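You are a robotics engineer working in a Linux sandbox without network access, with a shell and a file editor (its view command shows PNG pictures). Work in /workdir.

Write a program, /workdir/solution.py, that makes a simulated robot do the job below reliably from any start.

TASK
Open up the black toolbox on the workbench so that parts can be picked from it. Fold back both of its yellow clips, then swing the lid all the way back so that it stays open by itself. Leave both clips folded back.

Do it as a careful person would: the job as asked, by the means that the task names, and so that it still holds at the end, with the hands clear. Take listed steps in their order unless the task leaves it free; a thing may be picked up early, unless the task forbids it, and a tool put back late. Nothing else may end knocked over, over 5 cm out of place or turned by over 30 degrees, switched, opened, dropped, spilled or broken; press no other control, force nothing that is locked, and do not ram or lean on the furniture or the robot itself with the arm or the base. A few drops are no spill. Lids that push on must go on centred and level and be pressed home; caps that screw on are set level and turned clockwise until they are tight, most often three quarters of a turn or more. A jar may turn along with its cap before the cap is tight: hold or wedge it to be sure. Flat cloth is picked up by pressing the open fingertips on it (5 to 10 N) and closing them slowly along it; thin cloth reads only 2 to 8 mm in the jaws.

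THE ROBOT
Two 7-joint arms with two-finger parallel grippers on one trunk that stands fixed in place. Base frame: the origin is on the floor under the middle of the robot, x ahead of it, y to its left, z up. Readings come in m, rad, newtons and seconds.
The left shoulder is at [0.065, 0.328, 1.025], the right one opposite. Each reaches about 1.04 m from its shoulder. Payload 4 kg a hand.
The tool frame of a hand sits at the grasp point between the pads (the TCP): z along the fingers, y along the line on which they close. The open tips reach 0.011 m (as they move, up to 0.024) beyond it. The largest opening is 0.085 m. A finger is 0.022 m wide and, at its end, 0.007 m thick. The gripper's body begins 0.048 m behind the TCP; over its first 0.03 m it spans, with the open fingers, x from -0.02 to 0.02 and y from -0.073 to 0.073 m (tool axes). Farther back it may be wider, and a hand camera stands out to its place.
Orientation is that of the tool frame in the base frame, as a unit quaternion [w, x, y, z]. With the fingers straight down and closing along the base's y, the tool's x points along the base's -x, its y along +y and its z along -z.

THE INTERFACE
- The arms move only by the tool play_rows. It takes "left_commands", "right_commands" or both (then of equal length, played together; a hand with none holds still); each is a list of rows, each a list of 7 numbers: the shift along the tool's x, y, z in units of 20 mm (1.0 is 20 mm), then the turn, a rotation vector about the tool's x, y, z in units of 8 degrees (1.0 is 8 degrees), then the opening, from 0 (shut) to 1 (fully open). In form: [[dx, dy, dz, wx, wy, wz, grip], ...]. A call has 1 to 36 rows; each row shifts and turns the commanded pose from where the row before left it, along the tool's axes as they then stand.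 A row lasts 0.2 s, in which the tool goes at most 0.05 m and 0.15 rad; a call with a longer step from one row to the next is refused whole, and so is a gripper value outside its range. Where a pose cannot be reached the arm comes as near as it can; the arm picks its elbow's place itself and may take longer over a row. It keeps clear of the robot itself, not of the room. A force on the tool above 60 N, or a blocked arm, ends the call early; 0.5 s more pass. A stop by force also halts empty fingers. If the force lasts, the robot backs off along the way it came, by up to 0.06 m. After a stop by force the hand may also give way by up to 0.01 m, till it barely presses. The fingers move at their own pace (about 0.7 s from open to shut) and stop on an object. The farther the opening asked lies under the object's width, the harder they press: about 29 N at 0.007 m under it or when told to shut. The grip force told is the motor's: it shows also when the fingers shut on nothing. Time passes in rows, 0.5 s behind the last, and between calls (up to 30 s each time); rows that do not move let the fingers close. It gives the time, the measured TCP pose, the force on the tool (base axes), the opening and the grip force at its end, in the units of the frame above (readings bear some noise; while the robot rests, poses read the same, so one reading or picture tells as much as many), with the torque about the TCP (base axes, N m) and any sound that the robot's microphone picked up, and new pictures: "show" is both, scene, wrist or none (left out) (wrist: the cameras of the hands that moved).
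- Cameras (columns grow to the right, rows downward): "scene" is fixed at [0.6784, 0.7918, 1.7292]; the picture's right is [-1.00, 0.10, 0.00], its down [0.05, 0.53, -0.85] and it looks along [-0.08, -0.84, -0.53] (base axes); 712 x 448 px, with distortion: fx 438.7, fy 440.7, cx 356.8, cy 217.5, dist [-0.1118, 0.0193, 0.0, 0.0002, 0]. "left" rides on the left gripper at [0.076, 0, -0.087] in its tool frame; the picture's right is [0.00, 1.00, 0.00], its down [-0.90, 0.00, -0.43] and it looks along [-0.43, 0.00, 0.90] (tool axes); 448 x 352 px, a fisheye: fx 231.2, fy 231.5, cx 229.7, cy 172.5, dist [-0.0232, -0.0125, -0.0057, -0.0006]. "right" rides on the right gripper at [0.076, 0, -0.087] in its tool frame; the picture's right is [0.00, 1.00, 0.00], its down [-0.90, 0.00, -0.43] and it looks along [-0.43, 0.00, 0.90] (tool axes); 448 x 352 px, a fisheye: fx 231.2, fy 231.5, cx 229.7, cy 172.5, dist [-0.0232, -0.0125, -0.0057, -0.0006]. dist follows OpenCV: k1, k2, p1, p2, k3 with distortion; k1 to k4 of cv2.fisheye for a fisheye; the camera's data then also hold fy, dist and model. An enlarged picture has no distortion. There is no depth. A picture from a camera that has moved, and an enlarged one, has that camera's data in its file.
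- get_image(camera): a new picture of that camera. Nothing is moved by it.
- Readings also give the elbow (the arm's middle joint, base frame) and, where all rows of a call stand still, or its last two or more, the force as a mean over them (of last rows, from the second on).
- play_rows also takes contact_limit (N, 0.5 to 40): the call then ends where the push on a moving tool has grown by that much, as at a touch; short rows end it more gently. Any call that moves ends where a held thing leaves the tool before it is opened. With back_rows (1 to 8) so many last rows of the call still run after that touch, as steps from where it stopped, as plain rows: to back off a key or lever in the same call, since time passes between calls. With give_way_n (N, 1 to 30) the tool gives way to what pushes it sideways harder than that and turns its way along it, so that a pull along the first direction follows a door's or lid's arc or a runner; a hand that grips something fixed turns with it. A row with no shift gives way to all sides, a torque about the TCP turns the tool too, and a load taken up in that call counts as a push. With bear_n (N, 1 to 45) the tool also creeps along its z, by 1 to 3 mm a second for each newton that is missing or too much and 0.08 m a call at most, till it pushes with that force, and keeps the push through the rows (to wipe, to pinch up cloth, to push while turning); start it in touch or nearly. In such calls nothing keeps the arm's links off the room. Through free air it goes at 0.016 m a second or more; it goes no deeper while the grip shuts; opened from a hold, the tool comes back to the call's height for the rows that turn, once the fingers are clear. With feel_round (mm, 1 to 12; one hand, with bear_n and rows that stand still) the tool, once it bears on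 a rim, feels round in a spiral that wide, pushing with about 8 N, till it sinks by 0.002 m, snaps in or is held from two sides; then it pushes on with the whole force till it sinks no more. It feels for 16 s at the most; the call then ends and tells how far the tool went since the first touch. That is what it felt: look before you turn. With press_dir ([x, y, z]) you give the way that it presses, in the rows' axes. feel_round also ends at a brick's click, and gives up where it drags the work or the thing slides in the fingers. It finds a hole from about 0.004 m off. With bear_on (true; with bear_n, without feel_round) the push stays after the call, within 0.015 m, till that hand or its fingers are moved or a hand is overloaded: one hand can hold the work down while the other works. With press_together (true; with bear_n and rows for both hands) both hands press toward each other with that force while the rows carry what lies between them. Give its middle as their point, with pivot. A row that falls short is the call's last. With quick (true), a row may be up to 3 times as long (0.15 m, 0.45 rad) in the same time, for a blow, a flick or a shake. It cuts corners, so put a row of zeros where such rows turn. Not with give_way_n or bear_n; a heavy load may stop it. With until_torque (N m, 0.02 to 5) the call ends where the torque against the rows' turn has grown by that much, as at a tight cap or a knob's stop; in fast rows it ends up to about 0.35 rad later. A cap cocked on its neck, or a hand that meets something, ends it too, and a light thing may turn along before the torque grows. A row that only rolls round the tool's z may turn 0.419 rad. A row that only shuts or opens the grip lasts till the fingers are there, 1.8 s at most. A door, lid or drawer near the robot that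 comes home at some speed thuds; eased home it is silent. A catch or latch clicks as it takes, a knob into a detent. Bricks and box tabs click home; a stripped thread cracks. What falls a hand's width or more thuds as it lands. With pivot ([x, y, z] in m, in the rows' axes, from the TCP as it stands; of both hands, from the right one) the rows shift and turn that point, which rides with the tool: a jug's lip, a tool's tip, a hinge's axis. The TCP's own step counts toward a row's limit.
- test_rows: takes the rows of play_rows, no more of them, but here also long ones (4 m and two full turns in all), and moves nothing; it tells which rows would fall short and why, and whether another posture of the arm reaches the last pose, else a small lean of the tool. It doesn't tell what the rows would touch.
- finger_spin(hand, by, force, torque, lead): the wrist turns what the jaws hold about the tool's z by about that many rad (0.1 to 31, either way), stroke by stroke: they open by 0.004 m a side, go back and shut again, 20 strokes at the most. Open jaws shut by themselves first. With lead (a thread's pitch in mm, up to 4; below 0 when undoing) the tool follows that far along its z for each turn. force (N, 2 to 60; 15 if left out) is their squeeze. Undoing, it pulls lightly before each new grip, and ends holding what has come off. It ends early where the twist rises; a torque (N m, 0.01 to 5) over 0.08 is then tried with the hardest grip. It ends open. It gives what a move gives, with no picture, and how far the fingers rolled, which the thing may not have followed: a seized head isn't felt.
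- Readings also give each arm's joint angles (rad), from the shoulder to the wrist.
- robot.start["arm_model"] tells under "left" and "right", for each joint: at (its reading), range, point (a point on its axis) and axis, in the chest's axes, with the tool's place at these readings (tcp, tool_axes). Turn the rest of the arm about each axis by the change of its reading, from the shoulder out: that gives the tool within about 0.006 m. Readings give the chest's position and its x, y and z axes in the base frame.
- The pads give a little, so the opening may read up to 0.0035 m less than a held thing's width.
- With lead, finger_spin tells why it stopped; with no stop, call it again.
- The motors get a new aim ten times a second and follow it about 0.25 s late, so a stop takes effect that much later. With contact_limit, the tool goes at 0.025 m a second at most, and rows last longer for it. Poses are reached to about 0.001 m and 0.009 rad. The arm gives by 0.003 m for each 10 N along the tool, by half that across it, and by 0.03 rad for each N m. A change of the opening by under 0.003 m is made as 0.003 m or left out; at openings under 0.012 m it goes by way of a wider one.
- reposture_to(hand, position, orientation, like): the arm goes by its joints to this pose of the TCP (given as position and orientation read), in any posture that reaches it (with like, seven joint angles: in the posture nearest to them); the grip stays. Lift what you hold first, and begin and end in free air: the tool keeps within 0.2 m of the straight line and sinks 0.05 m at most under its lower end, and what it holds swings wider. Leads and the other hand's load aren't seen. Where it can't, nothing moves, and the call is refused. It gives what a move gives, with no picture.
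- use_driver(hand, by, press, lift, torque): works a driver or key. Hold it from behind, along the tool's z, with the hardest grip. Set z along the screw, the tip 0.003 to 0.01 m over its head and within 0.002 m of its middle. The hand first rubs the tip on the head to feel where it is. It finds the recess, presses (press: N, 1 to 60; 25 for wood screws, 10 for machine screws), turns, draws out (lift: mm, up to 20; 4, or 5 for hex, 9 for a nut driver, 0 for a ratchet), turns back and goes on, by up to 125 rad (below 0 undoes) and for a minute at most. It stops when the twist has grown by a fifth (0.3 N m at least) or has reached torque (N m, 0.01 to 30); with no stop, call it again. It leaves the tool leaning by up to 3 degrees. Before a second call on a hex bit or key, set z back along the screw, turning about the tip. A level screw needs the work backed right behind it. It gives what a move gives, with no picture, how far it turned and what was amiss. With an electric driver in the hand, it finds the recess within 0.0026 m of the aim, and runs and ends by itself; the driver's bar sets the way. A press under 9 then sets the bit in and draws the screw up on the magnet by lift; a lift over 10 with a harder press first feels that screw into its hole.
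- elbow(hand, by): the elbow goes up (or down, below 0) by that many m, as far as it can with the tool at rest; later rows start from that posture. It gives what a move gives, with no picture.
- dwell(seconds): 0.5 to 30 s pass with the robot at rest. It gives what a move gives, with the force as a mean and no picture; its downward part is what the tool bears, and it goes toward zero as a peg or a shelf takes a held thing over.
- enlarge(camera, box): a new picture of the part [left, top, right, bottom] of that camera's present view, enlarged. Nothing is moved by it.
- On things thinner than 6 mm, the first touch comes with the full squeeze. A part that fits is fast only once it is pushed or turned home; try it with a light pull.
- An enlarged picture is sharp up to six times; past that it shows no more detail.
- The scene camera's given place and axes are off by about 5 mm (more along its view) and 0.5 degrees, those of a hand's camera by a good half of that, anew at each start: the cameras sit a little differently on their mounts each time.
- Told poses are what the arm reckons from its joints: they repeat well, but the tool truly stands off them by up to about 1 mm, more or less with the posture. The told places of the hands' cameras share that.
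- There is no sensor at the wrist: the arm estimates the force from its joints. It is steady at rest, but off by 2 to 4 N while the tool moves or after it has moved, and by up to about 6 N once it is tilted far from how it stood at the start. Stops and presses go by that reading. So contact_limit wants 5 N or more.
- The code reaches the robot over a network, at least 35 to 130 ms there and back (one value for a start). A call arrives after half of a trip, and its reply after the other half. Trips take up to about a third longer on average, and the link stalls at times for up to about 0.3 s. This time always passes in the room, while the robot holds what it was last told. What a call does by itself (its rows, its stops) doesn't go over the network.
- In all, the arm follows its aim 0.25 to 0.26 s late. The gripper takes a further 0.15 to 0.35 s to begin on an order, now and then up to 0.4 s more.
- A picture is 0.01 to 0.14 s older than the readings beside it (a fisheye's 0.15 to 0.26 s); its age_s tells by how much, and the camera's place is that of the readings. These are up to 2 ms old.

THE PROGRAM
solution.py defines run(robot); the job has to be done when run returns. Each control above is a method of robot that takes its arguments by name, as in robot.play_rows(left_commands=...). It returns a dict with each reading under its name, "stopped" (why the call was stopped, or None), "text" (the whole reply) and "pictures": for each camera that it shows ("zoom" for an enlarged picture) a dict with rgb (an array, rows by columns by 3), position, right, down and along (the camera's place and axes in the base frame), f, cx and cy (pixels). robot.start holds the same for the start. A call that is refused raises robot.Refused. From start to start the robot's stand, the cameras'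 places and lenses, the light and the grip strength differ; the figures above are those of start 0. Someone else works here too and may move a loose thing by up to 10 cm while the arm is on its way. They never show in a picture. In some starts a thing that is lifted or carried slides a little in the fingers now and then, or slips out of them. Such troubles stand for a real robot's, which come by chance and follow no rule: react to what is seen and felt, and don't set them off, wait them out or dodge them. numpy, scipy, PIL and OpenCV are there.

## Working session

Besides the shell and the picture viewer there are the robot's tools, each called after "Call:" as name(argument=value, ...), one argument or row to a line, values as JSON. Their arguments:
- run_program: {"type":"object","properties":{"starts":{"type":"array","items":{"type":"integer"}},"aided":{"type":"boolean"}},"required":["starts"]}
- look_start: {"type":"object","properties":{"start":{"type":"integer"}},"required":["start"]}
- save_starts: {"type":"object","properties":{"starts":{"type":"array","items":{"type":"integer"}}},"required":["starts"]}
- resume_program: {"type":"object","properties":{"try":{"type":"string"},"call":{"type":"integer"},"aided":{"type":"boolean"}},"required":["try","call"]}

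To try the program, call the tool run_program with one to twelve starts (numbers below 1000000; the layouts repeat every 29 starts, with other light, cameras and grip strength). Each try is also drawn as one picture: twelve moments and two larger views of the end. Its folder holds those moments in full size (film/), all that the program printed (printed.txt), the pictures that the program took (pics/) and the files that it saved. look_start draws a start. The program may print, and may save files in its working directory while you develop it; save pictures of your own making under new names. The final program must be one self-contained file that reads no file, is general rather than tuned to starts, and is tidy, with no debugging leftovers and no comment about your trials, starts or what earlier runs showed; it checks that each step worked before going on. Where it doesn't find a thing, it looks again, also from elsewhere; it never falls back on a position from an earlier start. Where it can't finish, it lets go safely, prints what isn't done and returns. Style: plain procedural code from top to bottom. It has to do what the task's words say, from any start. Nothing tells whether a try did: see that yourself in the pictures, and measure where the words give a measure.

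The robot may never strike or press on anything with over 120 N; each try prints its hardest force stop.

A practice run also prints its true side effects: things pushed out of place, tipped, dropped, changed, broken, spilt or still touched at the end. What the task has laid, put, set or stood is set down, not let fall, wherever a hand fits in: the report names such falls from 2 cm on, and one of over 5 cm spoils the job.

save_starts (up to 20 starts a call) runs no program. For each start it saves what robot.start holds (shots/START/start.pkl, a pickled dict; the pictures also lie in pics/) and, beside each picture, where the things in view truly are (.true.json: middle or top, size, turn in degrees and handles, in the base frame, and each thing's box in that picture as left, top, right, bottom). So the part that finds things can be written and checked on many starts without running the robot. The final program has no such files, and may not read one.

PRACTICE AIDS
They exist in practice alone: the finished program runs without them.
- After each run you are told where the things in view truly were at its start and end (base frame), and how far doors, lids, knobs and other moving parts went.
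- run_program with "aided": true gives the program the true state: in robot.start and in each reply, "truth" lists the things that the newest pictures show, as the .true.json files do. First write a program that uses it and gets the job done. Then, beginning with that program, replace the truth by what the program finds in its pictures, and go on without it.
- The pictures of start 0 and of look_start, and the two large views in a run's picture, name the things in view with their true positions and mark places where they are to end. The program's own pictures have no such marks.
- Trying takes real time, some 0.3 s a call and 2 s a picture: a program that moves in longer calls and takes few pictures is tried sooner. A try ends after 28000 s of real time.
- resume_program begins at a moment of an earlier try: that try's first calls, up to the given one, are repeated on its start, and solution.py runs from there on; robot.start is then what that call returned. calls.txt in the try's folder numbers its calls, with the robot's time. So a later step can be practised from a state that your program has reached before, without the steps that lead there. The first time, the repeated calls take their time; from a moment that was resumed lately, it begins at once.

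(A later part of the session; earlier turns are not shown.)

Call:
run_program(
  starts=[580,581,582,583,584,585,586,587,588,589,590,591],
)

```text
start 580: the program ran to its end; ended at 241 s after 130 calls; force stops 0; side effects: none; picture: runs/030_start580/film.png
truly, at the start (base frame, m): near toolbox left clip middle [0.839, 0.165, 0.995], turned to 0.0 degrees (shut 0.0, open 100.0); near toolbox right clip middle [0.612, -0.061, 0.995], turned to 0.0 degrees (shut 0.0, open 100.0); near toolbox lid middle [0.834, -0.056, 1.031], turned to -0.0 degrees (shut 0.0, open 105.0)
truly, at the end (base frame, m): near toolbox left clip middle [0.82, 0.193, 0.931], turned to 100.0 degrees (shut 0.0, open 100.0); near toolbox right clip middle [0.594, -0.033, 0.931], turned to 100.0 degrees (shut 0.0, open 100.0); near toolbox lid middle [0.984, -0.196, 1.129], turned to 105.0 degrees (shut 0.0, open 105.0)
truly, parts that move: near toolbox left clip turns from 0 (shut) to 100 (open) degrees: 0 at the start, 0 to 100 on the way, 100 at the end; near toolbox right clip turns from 0 (shut) to 100 (open) degrees: 0 at the start, 0 to 100 on the way, 100 at the end; near toolbox lid turns from 0 (shut) to 105 (open) degrees: -0 at the start, -0 to 105 on the way, 105 at the end
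Both clips are folded back and the lid stands open.

start 581: the program ran to its end; ended at 250 s after 130 calls; force stops 0; side effects: none; picture: runs/030_start581/film.png
truly, at the start (base frame, m): near toolbox left clip middle [0.697, 0.165, 0.995], turned to 0.0 degrees (shut 0.0, open 100.0); near toolbox right clip middle [0.471, -0.061, 0.995], turned to 0.0 degrees (shut 0.0, open 100.0); near toolbox lid middle [0.692, -0.056, 1.031], turned to -0.0 degrees (shut 0.0, open 105.0)
truly, at the end (base frame, m): near toolbox left clip middle [0.676, 0.192, 0.931], turned to 100.0 degrees (shut 0.0, open 100.0); near toolbox right clip middle [0.451, -0.035, 0.931], turned to 100.0 degrees (shut 0.0, open 100.0); near toolbox lid middle [0.841, -0.197, 1.129], turned to 105.0 degrees (shut 0.0, open 105.0)
truly, parts that move: near toolbox left clip turns from 0 (shut) to 100 (open) degrees: 0 at the start, 0 to 100 on the way, 100 at the end; near toolbox right clip turns from 0 (shut) to 100 (open) degrees: 0 at the start, 0 to 100 on the way, 100 at the end; near toolbox lid turns from 0 (shut) to 105 (open) degrees: -0 at the start, -0 to 105 on the way, 105 at the end
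Both clips are folded back and the lid stands open.

start 582: the program ran to its end; ended at 244 s after 130 calls; force stops 0; side effects: none; picture: runs/030_start582/film.png
truly, at the start (base frame, m): near toolbox left clip middle [0.733, 0.201, 0.995], turned to 0.0 degrees (shut 0.0, open 100.0); near toolbox right clip middle [0.506, -0.026, 0.995], turned to 0.0 degrees (shut 0.0, open 100.0); near toolbox lid middle [0.728, -0.021, 1.031], turned to -0.0 degrees (shut 0.0, open 105.0)
truly, at the end (base frame, m): near toolbox left clip middle [0.715, 0.231, 0.931], turned to 100.0 degrees (shut 0.0, open 100.0); near toolbox right clip middle [0.487, 0.007, 0.931], turned to 100.0 degrees (shut 0.0, open 100.0); near toolbox lid middle [0.875, -0.16, 1.129], turned to 105.0 degrees (shut 0.0, open 105.0)
truly, parts that move: near toolbox left clip turns from 0 (shut) to 100 (open) degrees: 0 at the start, 0 to 100 on the way, 100 at the end; near toolbox right clip turns from 0 (shut) to 100 (open) degrees: 0 at the start, 0 to 100 on the way, 100 at the end; near toolbox lid turns from 0 (shut) to 105 (open) degrees: -0 at the start, -0 to 105 on the way, 105 at the end
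Both clips are folded back and the lid stands open.

start 583: the program ran to its end; ended at 253 s after 135 calls; force stops 0; side effects: none; picture: runs/030_start583/film.png
truly, at the start (base frame, m): near toolbox left clip middle [0.768, 0.165, 0.995], turned to 0.0 degrees (shut 0.0, open 100.0); near toolbox right clip middle [0.542, -0.061, 0.995], turned to 0.0 degrees (shut 0.0, open 100.0); near toolbox lid middle [0.763, -0.056, 1.031], turned to -0.0 degrees (shut 0.0, open 105.0)
truly, at the end (base frame, m): near toolbox left clip middle [0.744, 0.195, 0.931], turned to 100.0 degrees (shut 0.0, open 100.0); near toolbox right clip middle [0.518, -0.032, 0.931], turned to 100.0 degrees (shut 0.0, open 100.0); near toolbox lid middle [0.907, -0.195, 1.129], turned to 105.0 degrees (shut 0.0, open 105.0)
truly, parts that move: near toolbox left clip turns from 0 (shut) to 100 (open) degrees: 0 at the start, 0 to 100 on the way, 100 at the end; near toolbox right clip turns from 0 (shut) to 100 (open) degrees: 0 at the start, 0 to 100 on the way, 100 at the end; near toolbox lid turns from 0 (shut) to 105 (open) degrees: -0 at the start, -0 to 105 on the way, 105 at the end
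Both clips are folded back and the lid stands open.

start 584: the program ran to its end; ended at 251 s after 136 calls; force stops 0; side effects: none; picture: runs/030_start584/film.png
truly, at the start (base frame, m): near toolbox left clip middle [0.839, 0.165, 0.995], turned to 0.0 degrees (shut 0.0, open 100.0); near toolbox right clip middle [0.612, -0.061, 0.995], turned to 0.0 degrees (shut 0.0, open 100.0); near toolbox lid middle [0.834, -0.056, 1.031], turned to -0.0 degrees (shut 0.0, open 105.0)
truly, at the end (base frame, m): near toolbox left clip middle [0.822, 0.195, 0.931], turned to 100.0 degrees (shut 0.0, open 100.0); near toolbox right clip middle [0.594, -0.03, 0.931], turned to 100.0 degrees (shut 0.0, open 100.0); near toolbox lid middle [0.983, -0.196, 1.129], turned to 105.0 degrees (shut 0.0, open 105.0)
truly, parts that move: near toolbox left clip turns from 0 (shut) to 100 (open) degrees: 0 at the start, 0 to 100 on the way, 100 at the end; near toolbox right clip turns from 0 (shut) to 100 (open) degrees: 0 at the start, 0 to 100 on the way, 100 at the end; near toolbox lid turns from 0 (shut) to 105 (open) degrees: -0 at the start, -0 to 105 on the way, 105 at the end
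Both clips are folded back and the lid stands open.

start 585: the program ran to its end; ended at 264 s after 130 calls; force stops 0; side effects: none; picture: runs/030_start585/film.png
truly, at the start (base frame, m): near toolbox left clip middle [0.697, 0.165, 0.995], turned to 0.0 degrees (shut 0.0, open 100.0); near toolbox right clip middle [0.471, -0.061, 0.995], turned to 0.0 degrees (shut 0.0, open 100.0); near toolbox lid middle [0.692, -0.056, 1.031], turned to -0.0 degrees (shut 0.0, open 105.0)
truly, at the end (base frame, m): near toolbox left clip middle [0.676, 0.189, 0.931], turned to 100.0 degrees (shut 0.0, open 100.0); near toolbox right clip middle [0.451, -0.039, 0.931], turned to 100.0 degrees (shut 0.0, open 100.0); near toolbox lid middle [0.841, -0.2, 1.129], turned to 105.0 degrees (shut 0.0, open 105.0)
truly, parts that move: near toolbox left clip turns from 0 (shut) to 100 (open) degrees: 0 at the start, 0 to 100 on the way, 100 at the end; near toolbox right clip turns from 0 (shut) to 100 (open) degrees: 0 at the start, 0 to 100 on the way, 100 at the end; near toolbox lid turns from 0 (shut) to 105 (open) degrees: -0 at the start, -0 to 105 on the way, 105 at the end
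Both clips are folded back and the lid stands open.

start 586: the program ran to its end; ended at 260 s after 135 calls; force stops 0; side effects: none; picture: runs/030_start586/film.png
truly, at the start (base frame, m): near toolbox left clip middle [0.733, 0.201, 0.995], turned to 0.0 degrees (shut 0.0, open 100.0); near toolbox right clip middle [0.506, -0.026, 0.995], turned to 0.0 degrees (shut 0.0, open 100.0); near toolbox lid middle [0.728, -0.021, 1.031], turned to -0.0 degrees (shut 0.0, open 105.0)
truly, at the end (base frame, m): near toolbox left clip middle [0.708, 0.226, 0.931], turned to 100.0 degrees (shut 0.0, open 100.0); near toolbox right clip middle [0.485, -0.003, 0.931], turned to 100.0 degrees (shut 0.0, open 100.0); near toolbox lid middle [0.876, -0.161, 1.129], turned to 105.0 degrees (shut 0.0, open 105.0)
truly, parts that move: near toolbox left clip turns from 0 (shut) to 100 (open) degrees: 0 at the start, 0 to 100 on the way, 100 at the end; near toolbox right clip turns from 0 (shut) to 100 (open) degrees: 0 at the start, 0 to 100 on the way, 100 at the end; near toolbox lid turns from 0 (shut) to 105 (open) degrees: -0 at the start, -0 to 105 on the way, 105 at the end
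Both clips are folded back and the lid stands open.

start 587: the program ran to its end; ended at 246 s after 130 calls; force stops 0; side effects: none; picture: runs/030_start587/film.png
truly, at the start (base frame, m): near toolbox left clip middle [0.768, 0.165, 0.995], turned to 0.0 degrees (shut 0.0, open 100.0); near toolbox right clip middle [0.542, -0.061, 0.995], turned to 0.0 degrees (shut 0.0, open 100.0); near toolbox lid middle [0.763, -0.056, 1.031], turned to -0.0 degrees (shut 0.0, open 105.0)
truly, at the end (base frame, m): near toolbox left clip middle [0.746, 0.188, 0.931], turned to 100.0 degrees (shut 0.0, open 100.0); near toolbox right clip middle [0.521, -0.038, 0.931], turned to 100.0 degrees (shut 0.0, open 100.0); near toolbox lid middle [0.911, -0.201, 1.129], turned to 105.0 degrees (shut 0.0, open 105.0)
truly, parts that move: near toolbox left clip turns from 0 (shut) to 100 (open) degrees: 0 at the start, 0 to 100 on the way, 100 at the end; near toolbox right clip turns from 0 (shut) to 100 (open) degrees: 0 at the start, 0 to 100 on the way, 100 at the end; near toolbox lid turns from 0 (shut) to 105 (open) degrees: -0 at the start, -0 to 105 on the way, 105 at the end
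Both clips are folded back and the lid stands open.

start 588: the program ran to its end; ended at 243 s after 130 calls; force stops 0; side effects: none; picture: runs/030_start588/film.png
truly, at the start (base frame, m): near toolbox left clip middle [0.839, 0.165, 0.995], turned to 0.0 degrees (shut 0.0, open 100.0); near toolbox right clip middle [0.612, -0.061, 0.995], turned to 0.0 degrees (shut 0.0, open 100.0); near toolbox lid middle [0.834, -0.056, 1.031], turned to -0.0 degrees (shut 0.0, open 105.0)
truly, at the end (base frame, m): near toolbox left clip middle [0.823, 0.192, 0.931], turned to 100.0 degrees (shut 0.0, open 100.0); near toolbox right clip middle [0.593, -0.03, 0.931], turned to 100.0 degrees (shut 0.0, open 100.0); near toolbox lid middle [0.98, -0.2, 1.129], turned to 105.0 degrees (shut 0.0, open 105.0)
truly, parts that move: near toolbox left clip turns from 0 (shut) to 100 (open) degrees: 0 at the start, 0 to 100 on the way, 100 at the end; near toolbox right clip turns from 0 (shut) to 100 (open) degrees: 0 at the start, 0 to 100 on the way, 100 at the end; near toolbox lid turns from 0 (shut) to 105 (open) degrees: -0 at the start, -0 to 105 on the way, 105 at the end
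Both clips are folded back and the lid stands open.

start 589: the program ran to its end; ended at 243 s after 130 calls; force stops 0; side effects: none; picture: runs/030_start589/film.png
truly, at the start (base frame, m): near toolbox left clip middle [0.697, 0.165, 0.995], turned to 0.0 degrees (shut 0.0, open 100.0); near toolbox right clip middle [0.471, -0.061, 0.995], turned to 0.0 degrees (shut 0.0, open 100.0); near toolbox lid middle [0.692, -0.056, 1.031], turned to -0.0 degrees (shut 0.0, open 105.0)
truly, at the end (base frame, m): near toolbox left clip middle [0.672, 0.19, 0.931], turned to 100.0 degrees (shut 0.0, open 100.0); near toolbox right clip middle [0.448, -0.039, 0.931], turned to 100.0 degrees (shut 0.0, open 100.0); near toolbox lid middle [0.839, -0.198, 1.129], turned to 105.0 degrees (shut 0.0, open 105.0)
truly, parts that move: near toolbox left clip turns from 0 (shut) to 100 (open) degrees: 0 at the start, 0 to 100 on the way, 100 at the end; near toolbox right clip turns from 0 (shut) to 100 (open) degrees: 0 at the start, 0 to 100 on the way, 100 at the end; near toolbox lid turns from 0 (shut) to 105 (open) degrees: -0 at the start, -0 to 105 on the way, 105 at the end
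Both clips are folded back and the lid stands open.

start 590: the program ran to its end; ended at 243 s after 130 calls; force stops 0; side effects: none; picture: runs/030_start590/film.png
truly, at the start (base frame, m): near toolbox left clip middle [0.733, 0.201, 0.995], turned to 0.0 degrees (shut 0.0, open 100.0); near toolbox right clip middle [0.506, -0.026, 0.995], turned to 0.0 degrees (shut 0.0, open 100.0); near toolbox lid middle [0.728, -0.021, 1.031], turned to -0.0 degrees (shut 0.0, open 105.0)
truly, at the end (base frame, m): near toolbox left clip middle [0.712, 0.226, 0.931], turned to 100.0 degrees (shut 0.0, open 100.0); near toolbox right clip middle [0.484, 0.002, 0.931], turned to 100.0 degrees (shut 0.0, open 100.0); near toolbox lid middle [0.872, -0.165, 1.129], turned to 105.0 degrees (shut 0.0, open 105.0)
truly, parts that move: near toolbox left clip turns from 0 (shut) to 100 (open) degrees: 0 at the start, 0 to 100 on the way, 100 at the end; near toolbox right clip turns from 0 (shut) to 100 (open) degrees: 0 at the start, 0 to 100 on the way, 100 at the end; near toolbox lid turns from 0 (shut) to 105 (open) degrees: -0 at the start, -0 to 105 on the way, 105 at the end
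Both clips are folded back and the lid stands open.

start 591: the program ran to its end; ended at 246 s after 130 calls; force stops 0; side effects: none; picture: runs/030_start591/film.png
truly, at the start (base frame, m): near toolbox left clip middle [0.768, 0.165, 0.995], turned to 0.0 degrees (shut 0.0, open 100.0); near toolbox right clip middle [0.542, -0.061, 0.995], turned to 0.0 degrees (shut 0.0, open 100.0); near toolbox lid middle [0.763, -0.056, 1.031], turned to -0.0 degrees (shut 0.0, open 105.0)
truly, at the end (base frame, m): near toolbox left clip middle [0.747, 0.195, 0.931], turned to 100.0 degrees (shut 0.0, open 100.0); near toolbox right clip middle [0.521, -0.031, 0.931], turned to 100.0 degrees (shut 0.0, open 100.0); near toolbox lid middle [0.91, -0.195, 1.129], turned to 105.0 degrees (shut 0.0, open 105.0)
truly, parts that move: near toolbox left clip turns from 0 (shut) to 100 (open) degrees: 0 at the start, 0 to 100 on the way, 100 at the end; near toolbox right clip turns from 0 (shut) to 100 (open) degrees: 0 at the start, 0 to 100 on the way, 100 at the end; near toolbox lid turns from 0 (shut) to 105 (open) degrees: -0 at the start, -0 to 105 on the way, 105 at the end
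Both clips are folded back and the lid stands open.
```

View /workdir/runs/030_start588/film.png

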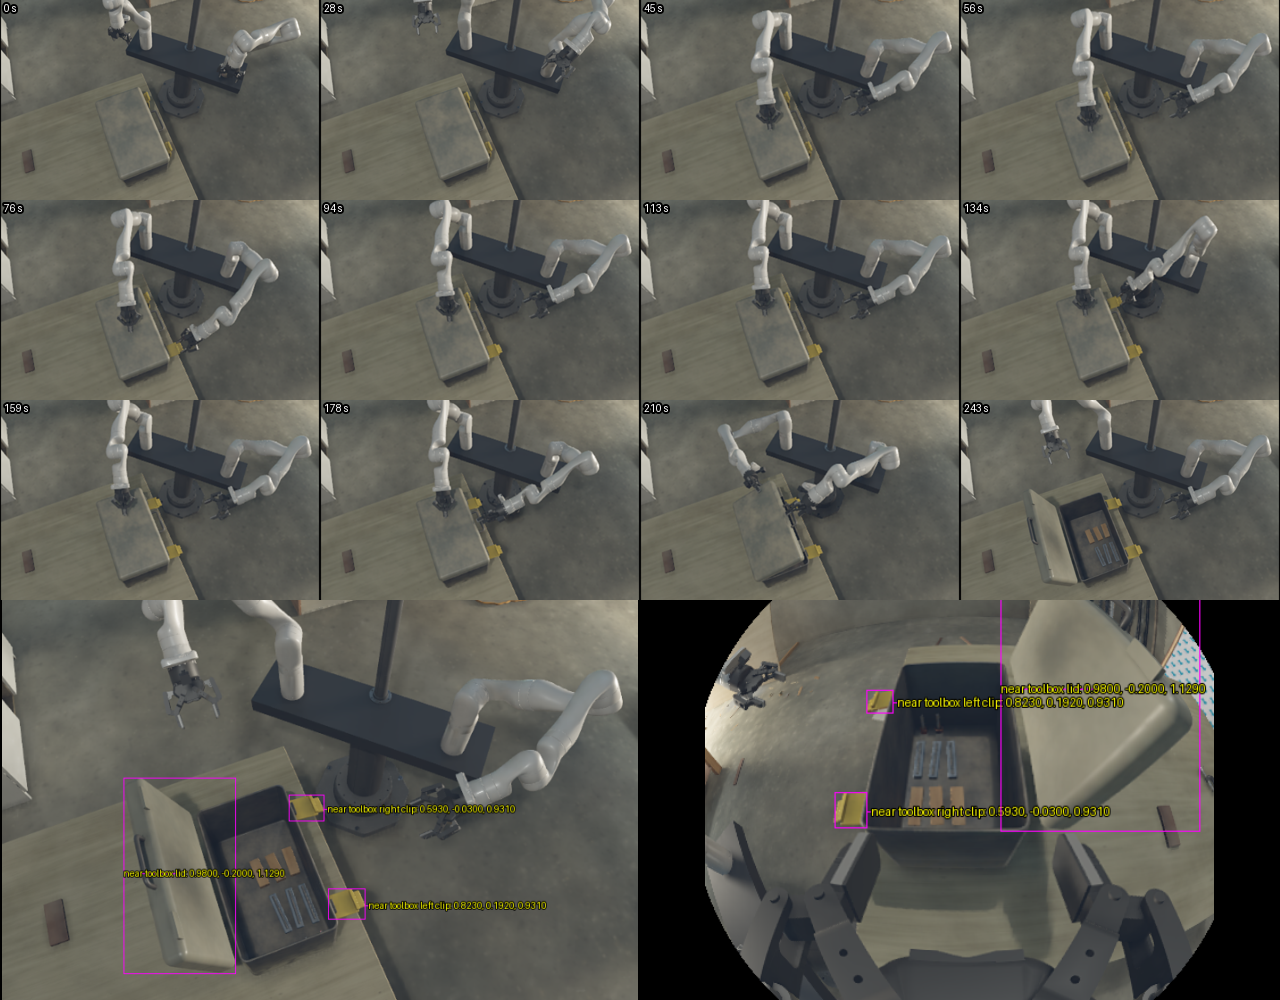

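```bash
cd /workdir && cp solution.py dev/clean_v3.py && cmp solution.py runs/030_start588/solution.py && echo same && ls runs | tail -3
```

```text
same
030_start589
030_start590
030_start591
```

Call:
run_program(
  starts=[870,871,872,873,874,875,876,877,878,879,880,881],
)

```text
start 870: the program ran to its end; ended at 251 s after 130 calls; force stops 0; side effects: none; picture: runs/031_start870/film.png
truly, at the start (base frame, m): near toolbox left clip middle [0.839, 0.165, 0.995], turned to 0.0 degrees (shut 0.0, open 100.0); near toolbox right clip middle [0.612, -0.061, 0.995], turned to 0.0 degrees (shut 0.0, open 100.0); near toolbox lid middle [0.834, -0.056, 1.031], turned to -0.0 degrees (shut 0.0, open 105.0)
truly, at the end (base frame, m): near toolbox left clip middle [0.817, 0.188, 0.931], turned to 100.0 degrees (shut 0.0, open 100.0); near toolbox right clip middle [0.591, -0.038, 0.931], turned to 100.0 degrees (shut 0.0, open 100.0); near toolbox lid middle [0.98, -0.201, 1.129], turned to 105.0 degrees (shut 0.0, open 105.0)
truly, parts that move: near toolbox left clip turns from 0 (shut) to 100 (open) degrees: 0 at the start, 0 to 100 on the way, 100 at the end; near toolbox right clip turns from 0 (shut) to 100 (open) degrees: 0 at the start, 0 to 100 on the way, 100 at the end; near toolbox lid turns from 0 (shut) to 105 (open) degrees: -0 at the start, -0 to 105 on the way, 105 at the end
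Both clips are folded back and the lid stands open.

start 871: the program ran to its end; ended at 243 s after 130 calls; force stops 0; side effects: none; picture: runs/031_start871/film.png
truly, at the start (base frame, m): near toolbox left clip middle [0.697, 0.165, 0.995], turned to 0.0 degrees (shut 0.0, open 100.0); near toolbox right clip middle [0.471, -0.061, 0.995], turned to 0.0 degrees (shut 0.0, open 100.0); near toolbox lid middle [0.692, -0.056, 1.031], turned to -0.0 degrees (shut 0.0, open 105.0)
truly, at the end (base frame, m): near toolbox left clip middle [0.678, 0.191, 0.931], turned to 100.0 degrees (shut 0.0, open 100.0); near toolbox right clip middle [0.45, -0.033, 0.931], turned to 100.0 degrees (shut 0.0, open 100.0); near toolbox lid middle [0.838, -0.2, 1.129], turned to 105.0 degrees (shut 0.0, open 105.0)
truly, parts that move: near toolbox left clip turns from 0 (shut) to 100 (open) degrees: 0 at the start, 0 to 100 on the way, 100 at the end; near toolbox right clip turns from 0 (shut) to 100 (open) degrees: 0 at the start, 0 to 100 on the way, 100 at the end; near toolbox lid turns from 0 (shut) to 105 (open) degrees: -0 at the start, -0 to 105 on the way, 105 at the end
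Both clips are folded back and the lid stands open.

start 872: the program ran to its end; ended at 240 s after 130 calls; force stops 0; side effects: none; picture: runs/031_start872/film.png
truly, at the start (base frame, m): near toolbox left clip middle [0.733, 0.201, 0.995], turned to 0.0 degrees (shut 0.0, open 100.0); near toolbox right clip middle [0.506, -0.026, 0.995], turned to 0.0 degrees (shut 0.0, open 100.0); near toolbox lid middle [0.728, -0.021, 1.031], turned to -0.0 degrees (shut 0.0, open 105.0)
truly, at the end (base frame, m): near toolbox left clip middle [0.714, 0.227, 0.931], turned to 100.0 degrees (shut 0.0, open 100.0); near toolbox right clip middle [0.485, 0.004, 0.931], turned to 100.0 degrees (shut 0.0, open 100.0); near toolbox lid middle [0.873, -0.164, 1.129], turned to 105.0 degrees (shut 0.0, open 105.0)
truly, parts that move: near toolbox left clip turns from 0 (shut) to 100 (open) degrees: 0 at the start, 0 to 100 on the way, 100 at the end; near toolbox right clip turns from 0 (shut) to 100 (open) degrees: 0 at the start, 0 to 100 on the way, 100 at the end; near toolbox lid turns from 0 (shut) to 105 (open) degrees: -0 at the start, -0 to 105 on the way, 105 at the end
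Both clips are folded back and the lid stands open.

start 873: the program ran to its end; ended at 253 s after 135 calls; force stops 0; side effects: none; picture: runs/031_start873/film.png
truly, at the start (base frame, m): near toolbox left clip middle [0.768, 0.165, 0.995], turned to 0.0 degrees (shut 0.0, open 100.0); near toolbox right clip middle [0.542, -0.061, 0.995], turned to 0.0 degrees (shut 0.0, open 100.0); near toolbox lid middle [0.763, -0.056, 1.031], turned to -0.0 degrees (shut 0.0, open 105.0)
truly, at the end (base frame, m): near toolbox left clip middle [0.745, 0.192, 0.931], turned to 100.0 degrees (shut 0.0, open 100.0); near toolbox right clip middle [0.52, -0.036, 0.931], turned to 100.0 degrees (shut 0.0, open 100.0); near toolbox lid middle [0.911, -0.196, 1.129], turned to 105.0 degrees (shut 0.0, open 105.0)
truly, parts that move: near toolbox left clip turns from 0 (shut) to 100 (open) degrees: 0 at the start, 0 to 100 on the way, 100 at the end; near toolbox right clip turns from 0 (shut) to 100 (open) degrees: 0 at the start, 0 to 100 on the way, 100 at the end; near toolbox lid turns from 0 (shut) to 105 (open) degrees: -0 at the start, -0 to 105 on the way, 105 at the end
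Both clips are folded back and the lid stands open.

start 874: the program ran to its end; ended at 252 s after 130 calls; force stops 0; side effects: none; picture: runs/031_start874/film.png
truly, at the start (base frame, m): near toolbox left clip middle [0.839, 0.165, 0.995], turned to 0.0 degrees (shut 0.0, open 100.0); near toolbox right clip middle [0.612, -0.061, 0.995], turned to 0.0 degrees (shut 0.0, open 100.0); near toolbox lid middle [0.834, -0.056, 1.031], turned to -0.0 degrees (shut 0.0, open 105.0)
truly, at the end (base frame, m): near toolbox left clip middle [0.819, 0.198, 0.931], turned to 100.0 degrees (shut 0.0, open 100.0); near toolbox right clip middle [0.594, -0.029, 0.931], turned to 100.0 degrees (shut 0.0, open 100.0); near toolbox lid middle [0.984, -0.191, 1.129], turned to 105.0 degrees (shut 0.0, open 105.0)
truly, parts that move: near toolbox left clip turns from 0 (shut) to 100 (open) degrees: 0 at the start, 0 to 100 on the way, 100 at the end; near toolbox right clip turns from 0 (shut) to 100 (open) degrees: 0 at the start, 0 to 100 on the way, 100 at the end; near toolbox lid turns from 0 (shut) to 105 (open) degrees: -0 at the start, -0 to 105 on the way, 105 at the end
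Both clips are folded back and the lid stands open.

start 875: the program ran to its end; ended at 246 s after 130 calls; force stops 0; side effects: none; picture: runs/031_start875/film.png
truly, at the start (base frame, m): near toolbox left clip middle [0.697, 0.165, 0.995], turned to 0.0 degrees (shut 0.0, open 100.0); near toolbox right clip middle [0.471, -0.061, 0.995], turned to 0.0 degrees (shut 0.0, open 100.0); near toolbox lid middle [0.692, -0.056, 1.031], turned to -0.0 degrees (shut 0.0, open 105.0)
truly, at the end (base frame, m): near toolbox left clip middle [0.679, 0.192, 0.931], turned to 100.0 degrees (shut 0.0, open 100.0); near toolbox right clip middle [0.451, -0.033, 0.931], turned to 100.0 degrees (shut 0.0, open 100.0); near toolbox lid middle [0.84, -0.199, 1.129], turned to 105.0 degrees (shut 0.0, open 105.0)
truly, parts that move: near toolbox left clip turns from 0 (shut) to 100 (open) degrees: 0 at the start, 0 to 100 on the way, 100 at the end; near toolbox right clip turns from 0 (shut) to 100 (open) degrees: 0 at the start, 0 to 100 on the way, 100 at the end; near toolbox lid turns from 0 (shut) to 105 (open) degrees: -0 at the start, -0 to 105 on the way, 105 at the end
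Both clips are folded back and the lid stands open.

start 876: the program ran to its end; ended at 243 s after 130 calls; force stops 0; side effects: none; picture: runs/031_start876/film.png
truly, at the start (base frame, m): near toolbox left clip middle [0.733, 0.201, 0.995], turned to 0.0 degrees (shut 0.0, open 100.0); near toolbox right clip middle [0.506, -0.026, 0.995], turned to 0.0 degrees (shut 0.0, open 100.0); near toolbox lid middle [0.728, -0.021, 1.031], turned to -0.0 degrees (shut 0.0, open 105.0)
truly, at the end (base frame, m): near toolbox left clip middle [0.714, 0.227, 0.931], turned to 100.0 degrees (shut 0.0, open 100.0); near toolbox right clip middle [0.487, 0.002, 0.931], turned to 100.0 degrees (shut 0.0, open 100.0); near toolbox lid middle [0.876, -0.163, 1.129], turned to 105.0 degrees (shut 0.0, open 105.0)
truly, parts that move: near toolbox left clip turns from 0 (shut) to 100 (open) degrees: 0 at the start, 0 to 100 on the way, 100 at the end; near toolbox right clip turns from 0 (shut) to 100 (open) degrees: 0 at the start, 0 to 100 on the way, 100 at the end; near toolbox lid turns from 0 (shut) to 105 (open) degrees: -0 at the start, -0 to 105 on the way, 105 at the end
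Both clips are folded back and the lid stands open.

start 877: the program ran to its end; ended at 241 s after 130 calls; force stops 0; side effects: none; picture: runs/031_start877/film.png
truly, at the start (base frame, m): near toolbox left clip middle [0.768, 0.165, 0.995], turned to 0.0 degrees (shut 0.0, open 100.0); near toolbox right clip middle [0.542, -0.061, 0.995], turned to 0.0 degrees (shut 0.0, open 100.0); near toolbox lid middle [0.763, -0.056, 1.031], turned to -0.0 degrees (shut 0.0, open 105.0)
truly, at the end (base frame, m): near toolbox left clip middle [0.749, 0.191, 0.931], turned to 100.0 degrees (shut 0.0, open 100.0); near toolbox right clip middle [0.52, -0.033, 0.931], turned to 100.0 degrees (shut 0.0, open 100.0); near toolbox lid middle [0.908, -0.201, 1.129], turned to 105.0 degrees (shut 0.0, open 105.0)
truly, parts that move: near toolbox left clip turns from 0 (shut) to 100 (open) degrees: 0 at the start, 0 to 100 on the way, 100 at the end; near toolbox right clip turns from 0 (shut) to 100 (open) degrees: 0 at the start, 0 to 100 on the way, 100 at the end; near toolbox lid turns from 0 (shut) to 105 (open) degrees: -0 at the start, -0 to 105 on the way, 105 at the end
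Both clips are folded back and the lid stands open.

start 878: the program ran to its end; ended at 238 s after 130 calls; force stops 0; side effects: none; picture: runs/031_start878/film.png
truly, at the start (base frame, m): near toolbox left clip middle [0.839, 0.165, 0.995], turned to 0.0 degrees (shut 0.0, open 100.0); near toolbox right clip middle [0.612, -0.061, 0.995], turned to 0.0 degrees (shut 0.0, open 100.0); near toolbox lid middle [0.834, -0.056, 1.031], turned to -0.0 degrees (shut 0.0, open 105.0)
truly, at the end (base frame, m): near toolbox left clip middle [0.818, 0.197, 0.931], turned to 100.0 degrees (shut 0.0, open 100.0); near toolbox right clip middle [0.592, -0.029, 0.931], turned to 100.0 degrees (shut 0.0, open 100.0); near toolbox lid middle [0.981, -0.193, 1.129], turned to 105.0 degrees (shut 0.0, open 105.0)
truly, parts that move: near toolbox left clip turns from 0 (shut) to 100 (open) degrees: 0 at the start, 0 to 100 on the way, 100 at the end; near toolbox right clip turns from 0 (shut) to 100 (open) degrees: 0 at the start, 0 to 100 on the way, 100 at the end; near toolbox lid turns from 0 (shut) to 105 (open) degrees: -0 at the start, -0 to 105 on the way, 105 at the end
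Both clips are folded back and the lid stands open.

start 879: the program ran to its end; ended at 247 s after 135 calls; force stops 0; side effects: none; picture: runs/031_start879/film.png
truly, at the start (base frame, m): near toolbox left clip middle [0.697, 0.165, 0.995], turned to 0.0 degrees (shut 0.0, open 100.0); near toolbox right clip middle [0.471, -0.061, 0.995], turned to 0.0 degrees (shut 0.0, open 100.0); near toolbox lid middle [0.692, -0.056, 1.031], turned to -0.0 degrees (shut 0.0, open 105.0)
truly, at the end (base frame, m): near toolbox left clip middle [0.674, 0.192, 0.931], turned to 100.0 degrees (shut 0.0, open 100.0); near toolbox right clip middle [0.45, -0.037, 0.931], turned to 100.0 degrees (shut 0.0, open 100.0); near toolbox lid middle [0.842, -0.196, 1.129], turned to 105.0 degrees (shut 0.0, open 105.0)
truly, parts that move: near toolbox left clip turns from 0 (shut) to 100 (open) degrees: 0 at the start, 0 to 100 on the way, 100 at the end; near toolbox right clip turns from 0 (shut) to 100 (open) degrees: 0 at the start, 0 to 100 on the way, 100 at the end; near toolbox lid turns from 0 (shut) to 105 (open) degrees: -0 at the start, -0 to 105 on the way, 105 at the end
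Both clips are folded back and the lid stands open.

start 880: the program ran to its end; ended at 236 s after 130 calls; force stops 0; side effects: none; picture: runs/031_start880/film.png
truly, at the start (base frame, m): near toolbox left clip middle [0.733, 0.201, 0.995], turned to 0.0 degrees (shut 0.0, open 100.0); near toolbox right clip middle [0.506, -0.026, 0.995], turned to 0.0 degrees (shut 0.0, open 100.0); near toolbox lid middle [0.728, -0.021, 1.031], turned to -0.0 degrees (shut 0.0, open 105.0)
truly, at the end (base frame, m): near toolbox left clip middle [0.713, 0.227, 0.931], turned to 100.0 degrees (shut 0.0, open 100.0); near toolbox right clip middle [0.486, 0.002, 0.931], turned to 100.0 degrees (shut 0.0, open 100.0); near toolbox lid middle [0.875, -0.163, 1.129], turned to 105.0 degrees (shut 0.0, open 105.0)
truly, parts that move: near toolbox left clip turns from 0 (shut) to 100 (open) degrees: 0 at the start, 0 to 100 on the way, 100 at the end; near toolbox right clip turns from 0 (shut) to 100 (open) degrees: 0 at the start, 0 to 100 on the way, 100 at the end; near toolbox lid turns from 0 (shut) to 105 (open) degrees: -0 at the start, -0 to 105 on the way, 105 at the end
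Both clips are folded back and the lid stands open.

start 881: the program ran to its end; ended at 237 s after 130 calls; force stops 0; side effects: none; picture: runs/031_start881/film.png
truly, at the start (base frame, m): near toolbox left clip middle [0.768, 0.165, 0.995], turned to 0.0 degrees (shut 0.0, open 100.0); near toolbox right clip middle [0.542, -0.061, 0.995], turned to 0.0 degrees (shut 0.0, open 100.0); near toolbox lid middle [0.763, -0.056, 1.031], turned to -0.0 degrees (shut 0.0, open 105.0)
truly, at the end (base frame, m): near toolbox left clip middle [0.748, 0.197, 0.931], turned to 100.0 degrees (shut 0.0, open 100.0); near toolbox right clip middle [0.522, -0.029, 0.931], turned to 100.0 degrees (shut 0.0, open 100.0); near toolbox lid middle [0.912, -0.192, 1.129], turned to 105.0 degrees (shut 0.0, open 105.0)
truly, parts that move: near toolbox left clip turns from 0 (shut) to 100 (open) degrees: 0 at the start, 0 to 100 on the way, 100 at the end; near toolbox right clip turns from 0 (shut) to 100 (open) degrees: 0 at the start, 0 to 100 on the way, 100 at the end; near toolbox lid turns from 0 (shut) to 105 (open) degrees: -0 at the start, -0 to 105 on the way, 105 at the end
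Both clips are folded back and the lid stands open.
```

```bash
cd /workdir && cmp solution.py runs/031_start881/solution.py && echo "solution.py is the file that was run" && cat runs/030_*/printed.txt runs/031_*/printed.txt | sort | uniq -c && python3 - <<'E'
from PIL import Image
import glob
fs=sorted(glob.glob('runs/031_start*/film.png'))
W,H=400,250
m=Image.new('RGB',(4*W,3*H))
for i,f in enumerate(fs):
    m.paste(Image.open(f).crop((0,600,640,1000)).resize((W,H)),((i%4)*W,(i//4)*H))
m.save('dev/ends_031.png')
E
```

```text
solution.py is the file that was run
     24 Both clips are folded back and the lid stands open.
```

View /workdir/dev/ends_031.png

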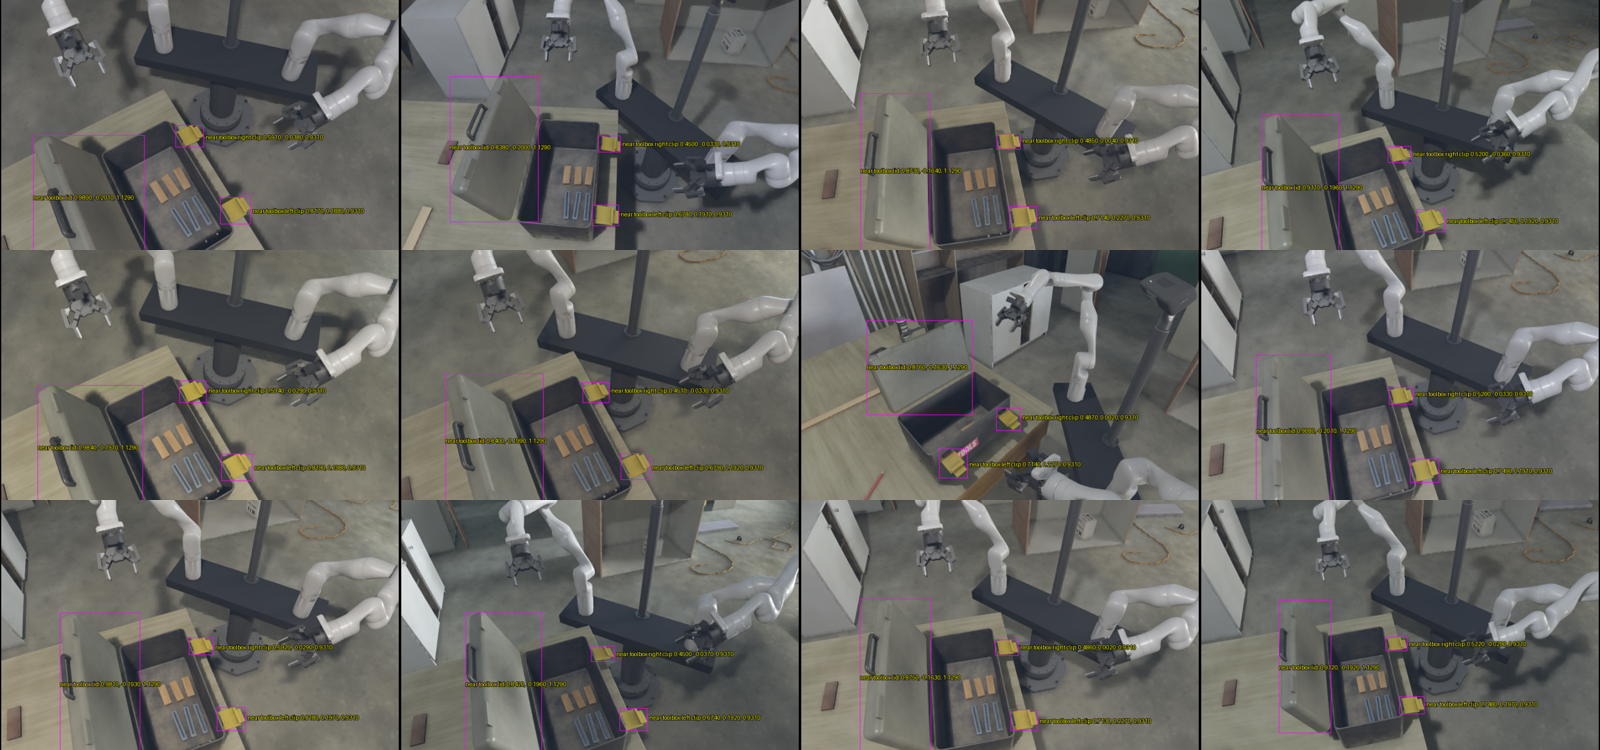

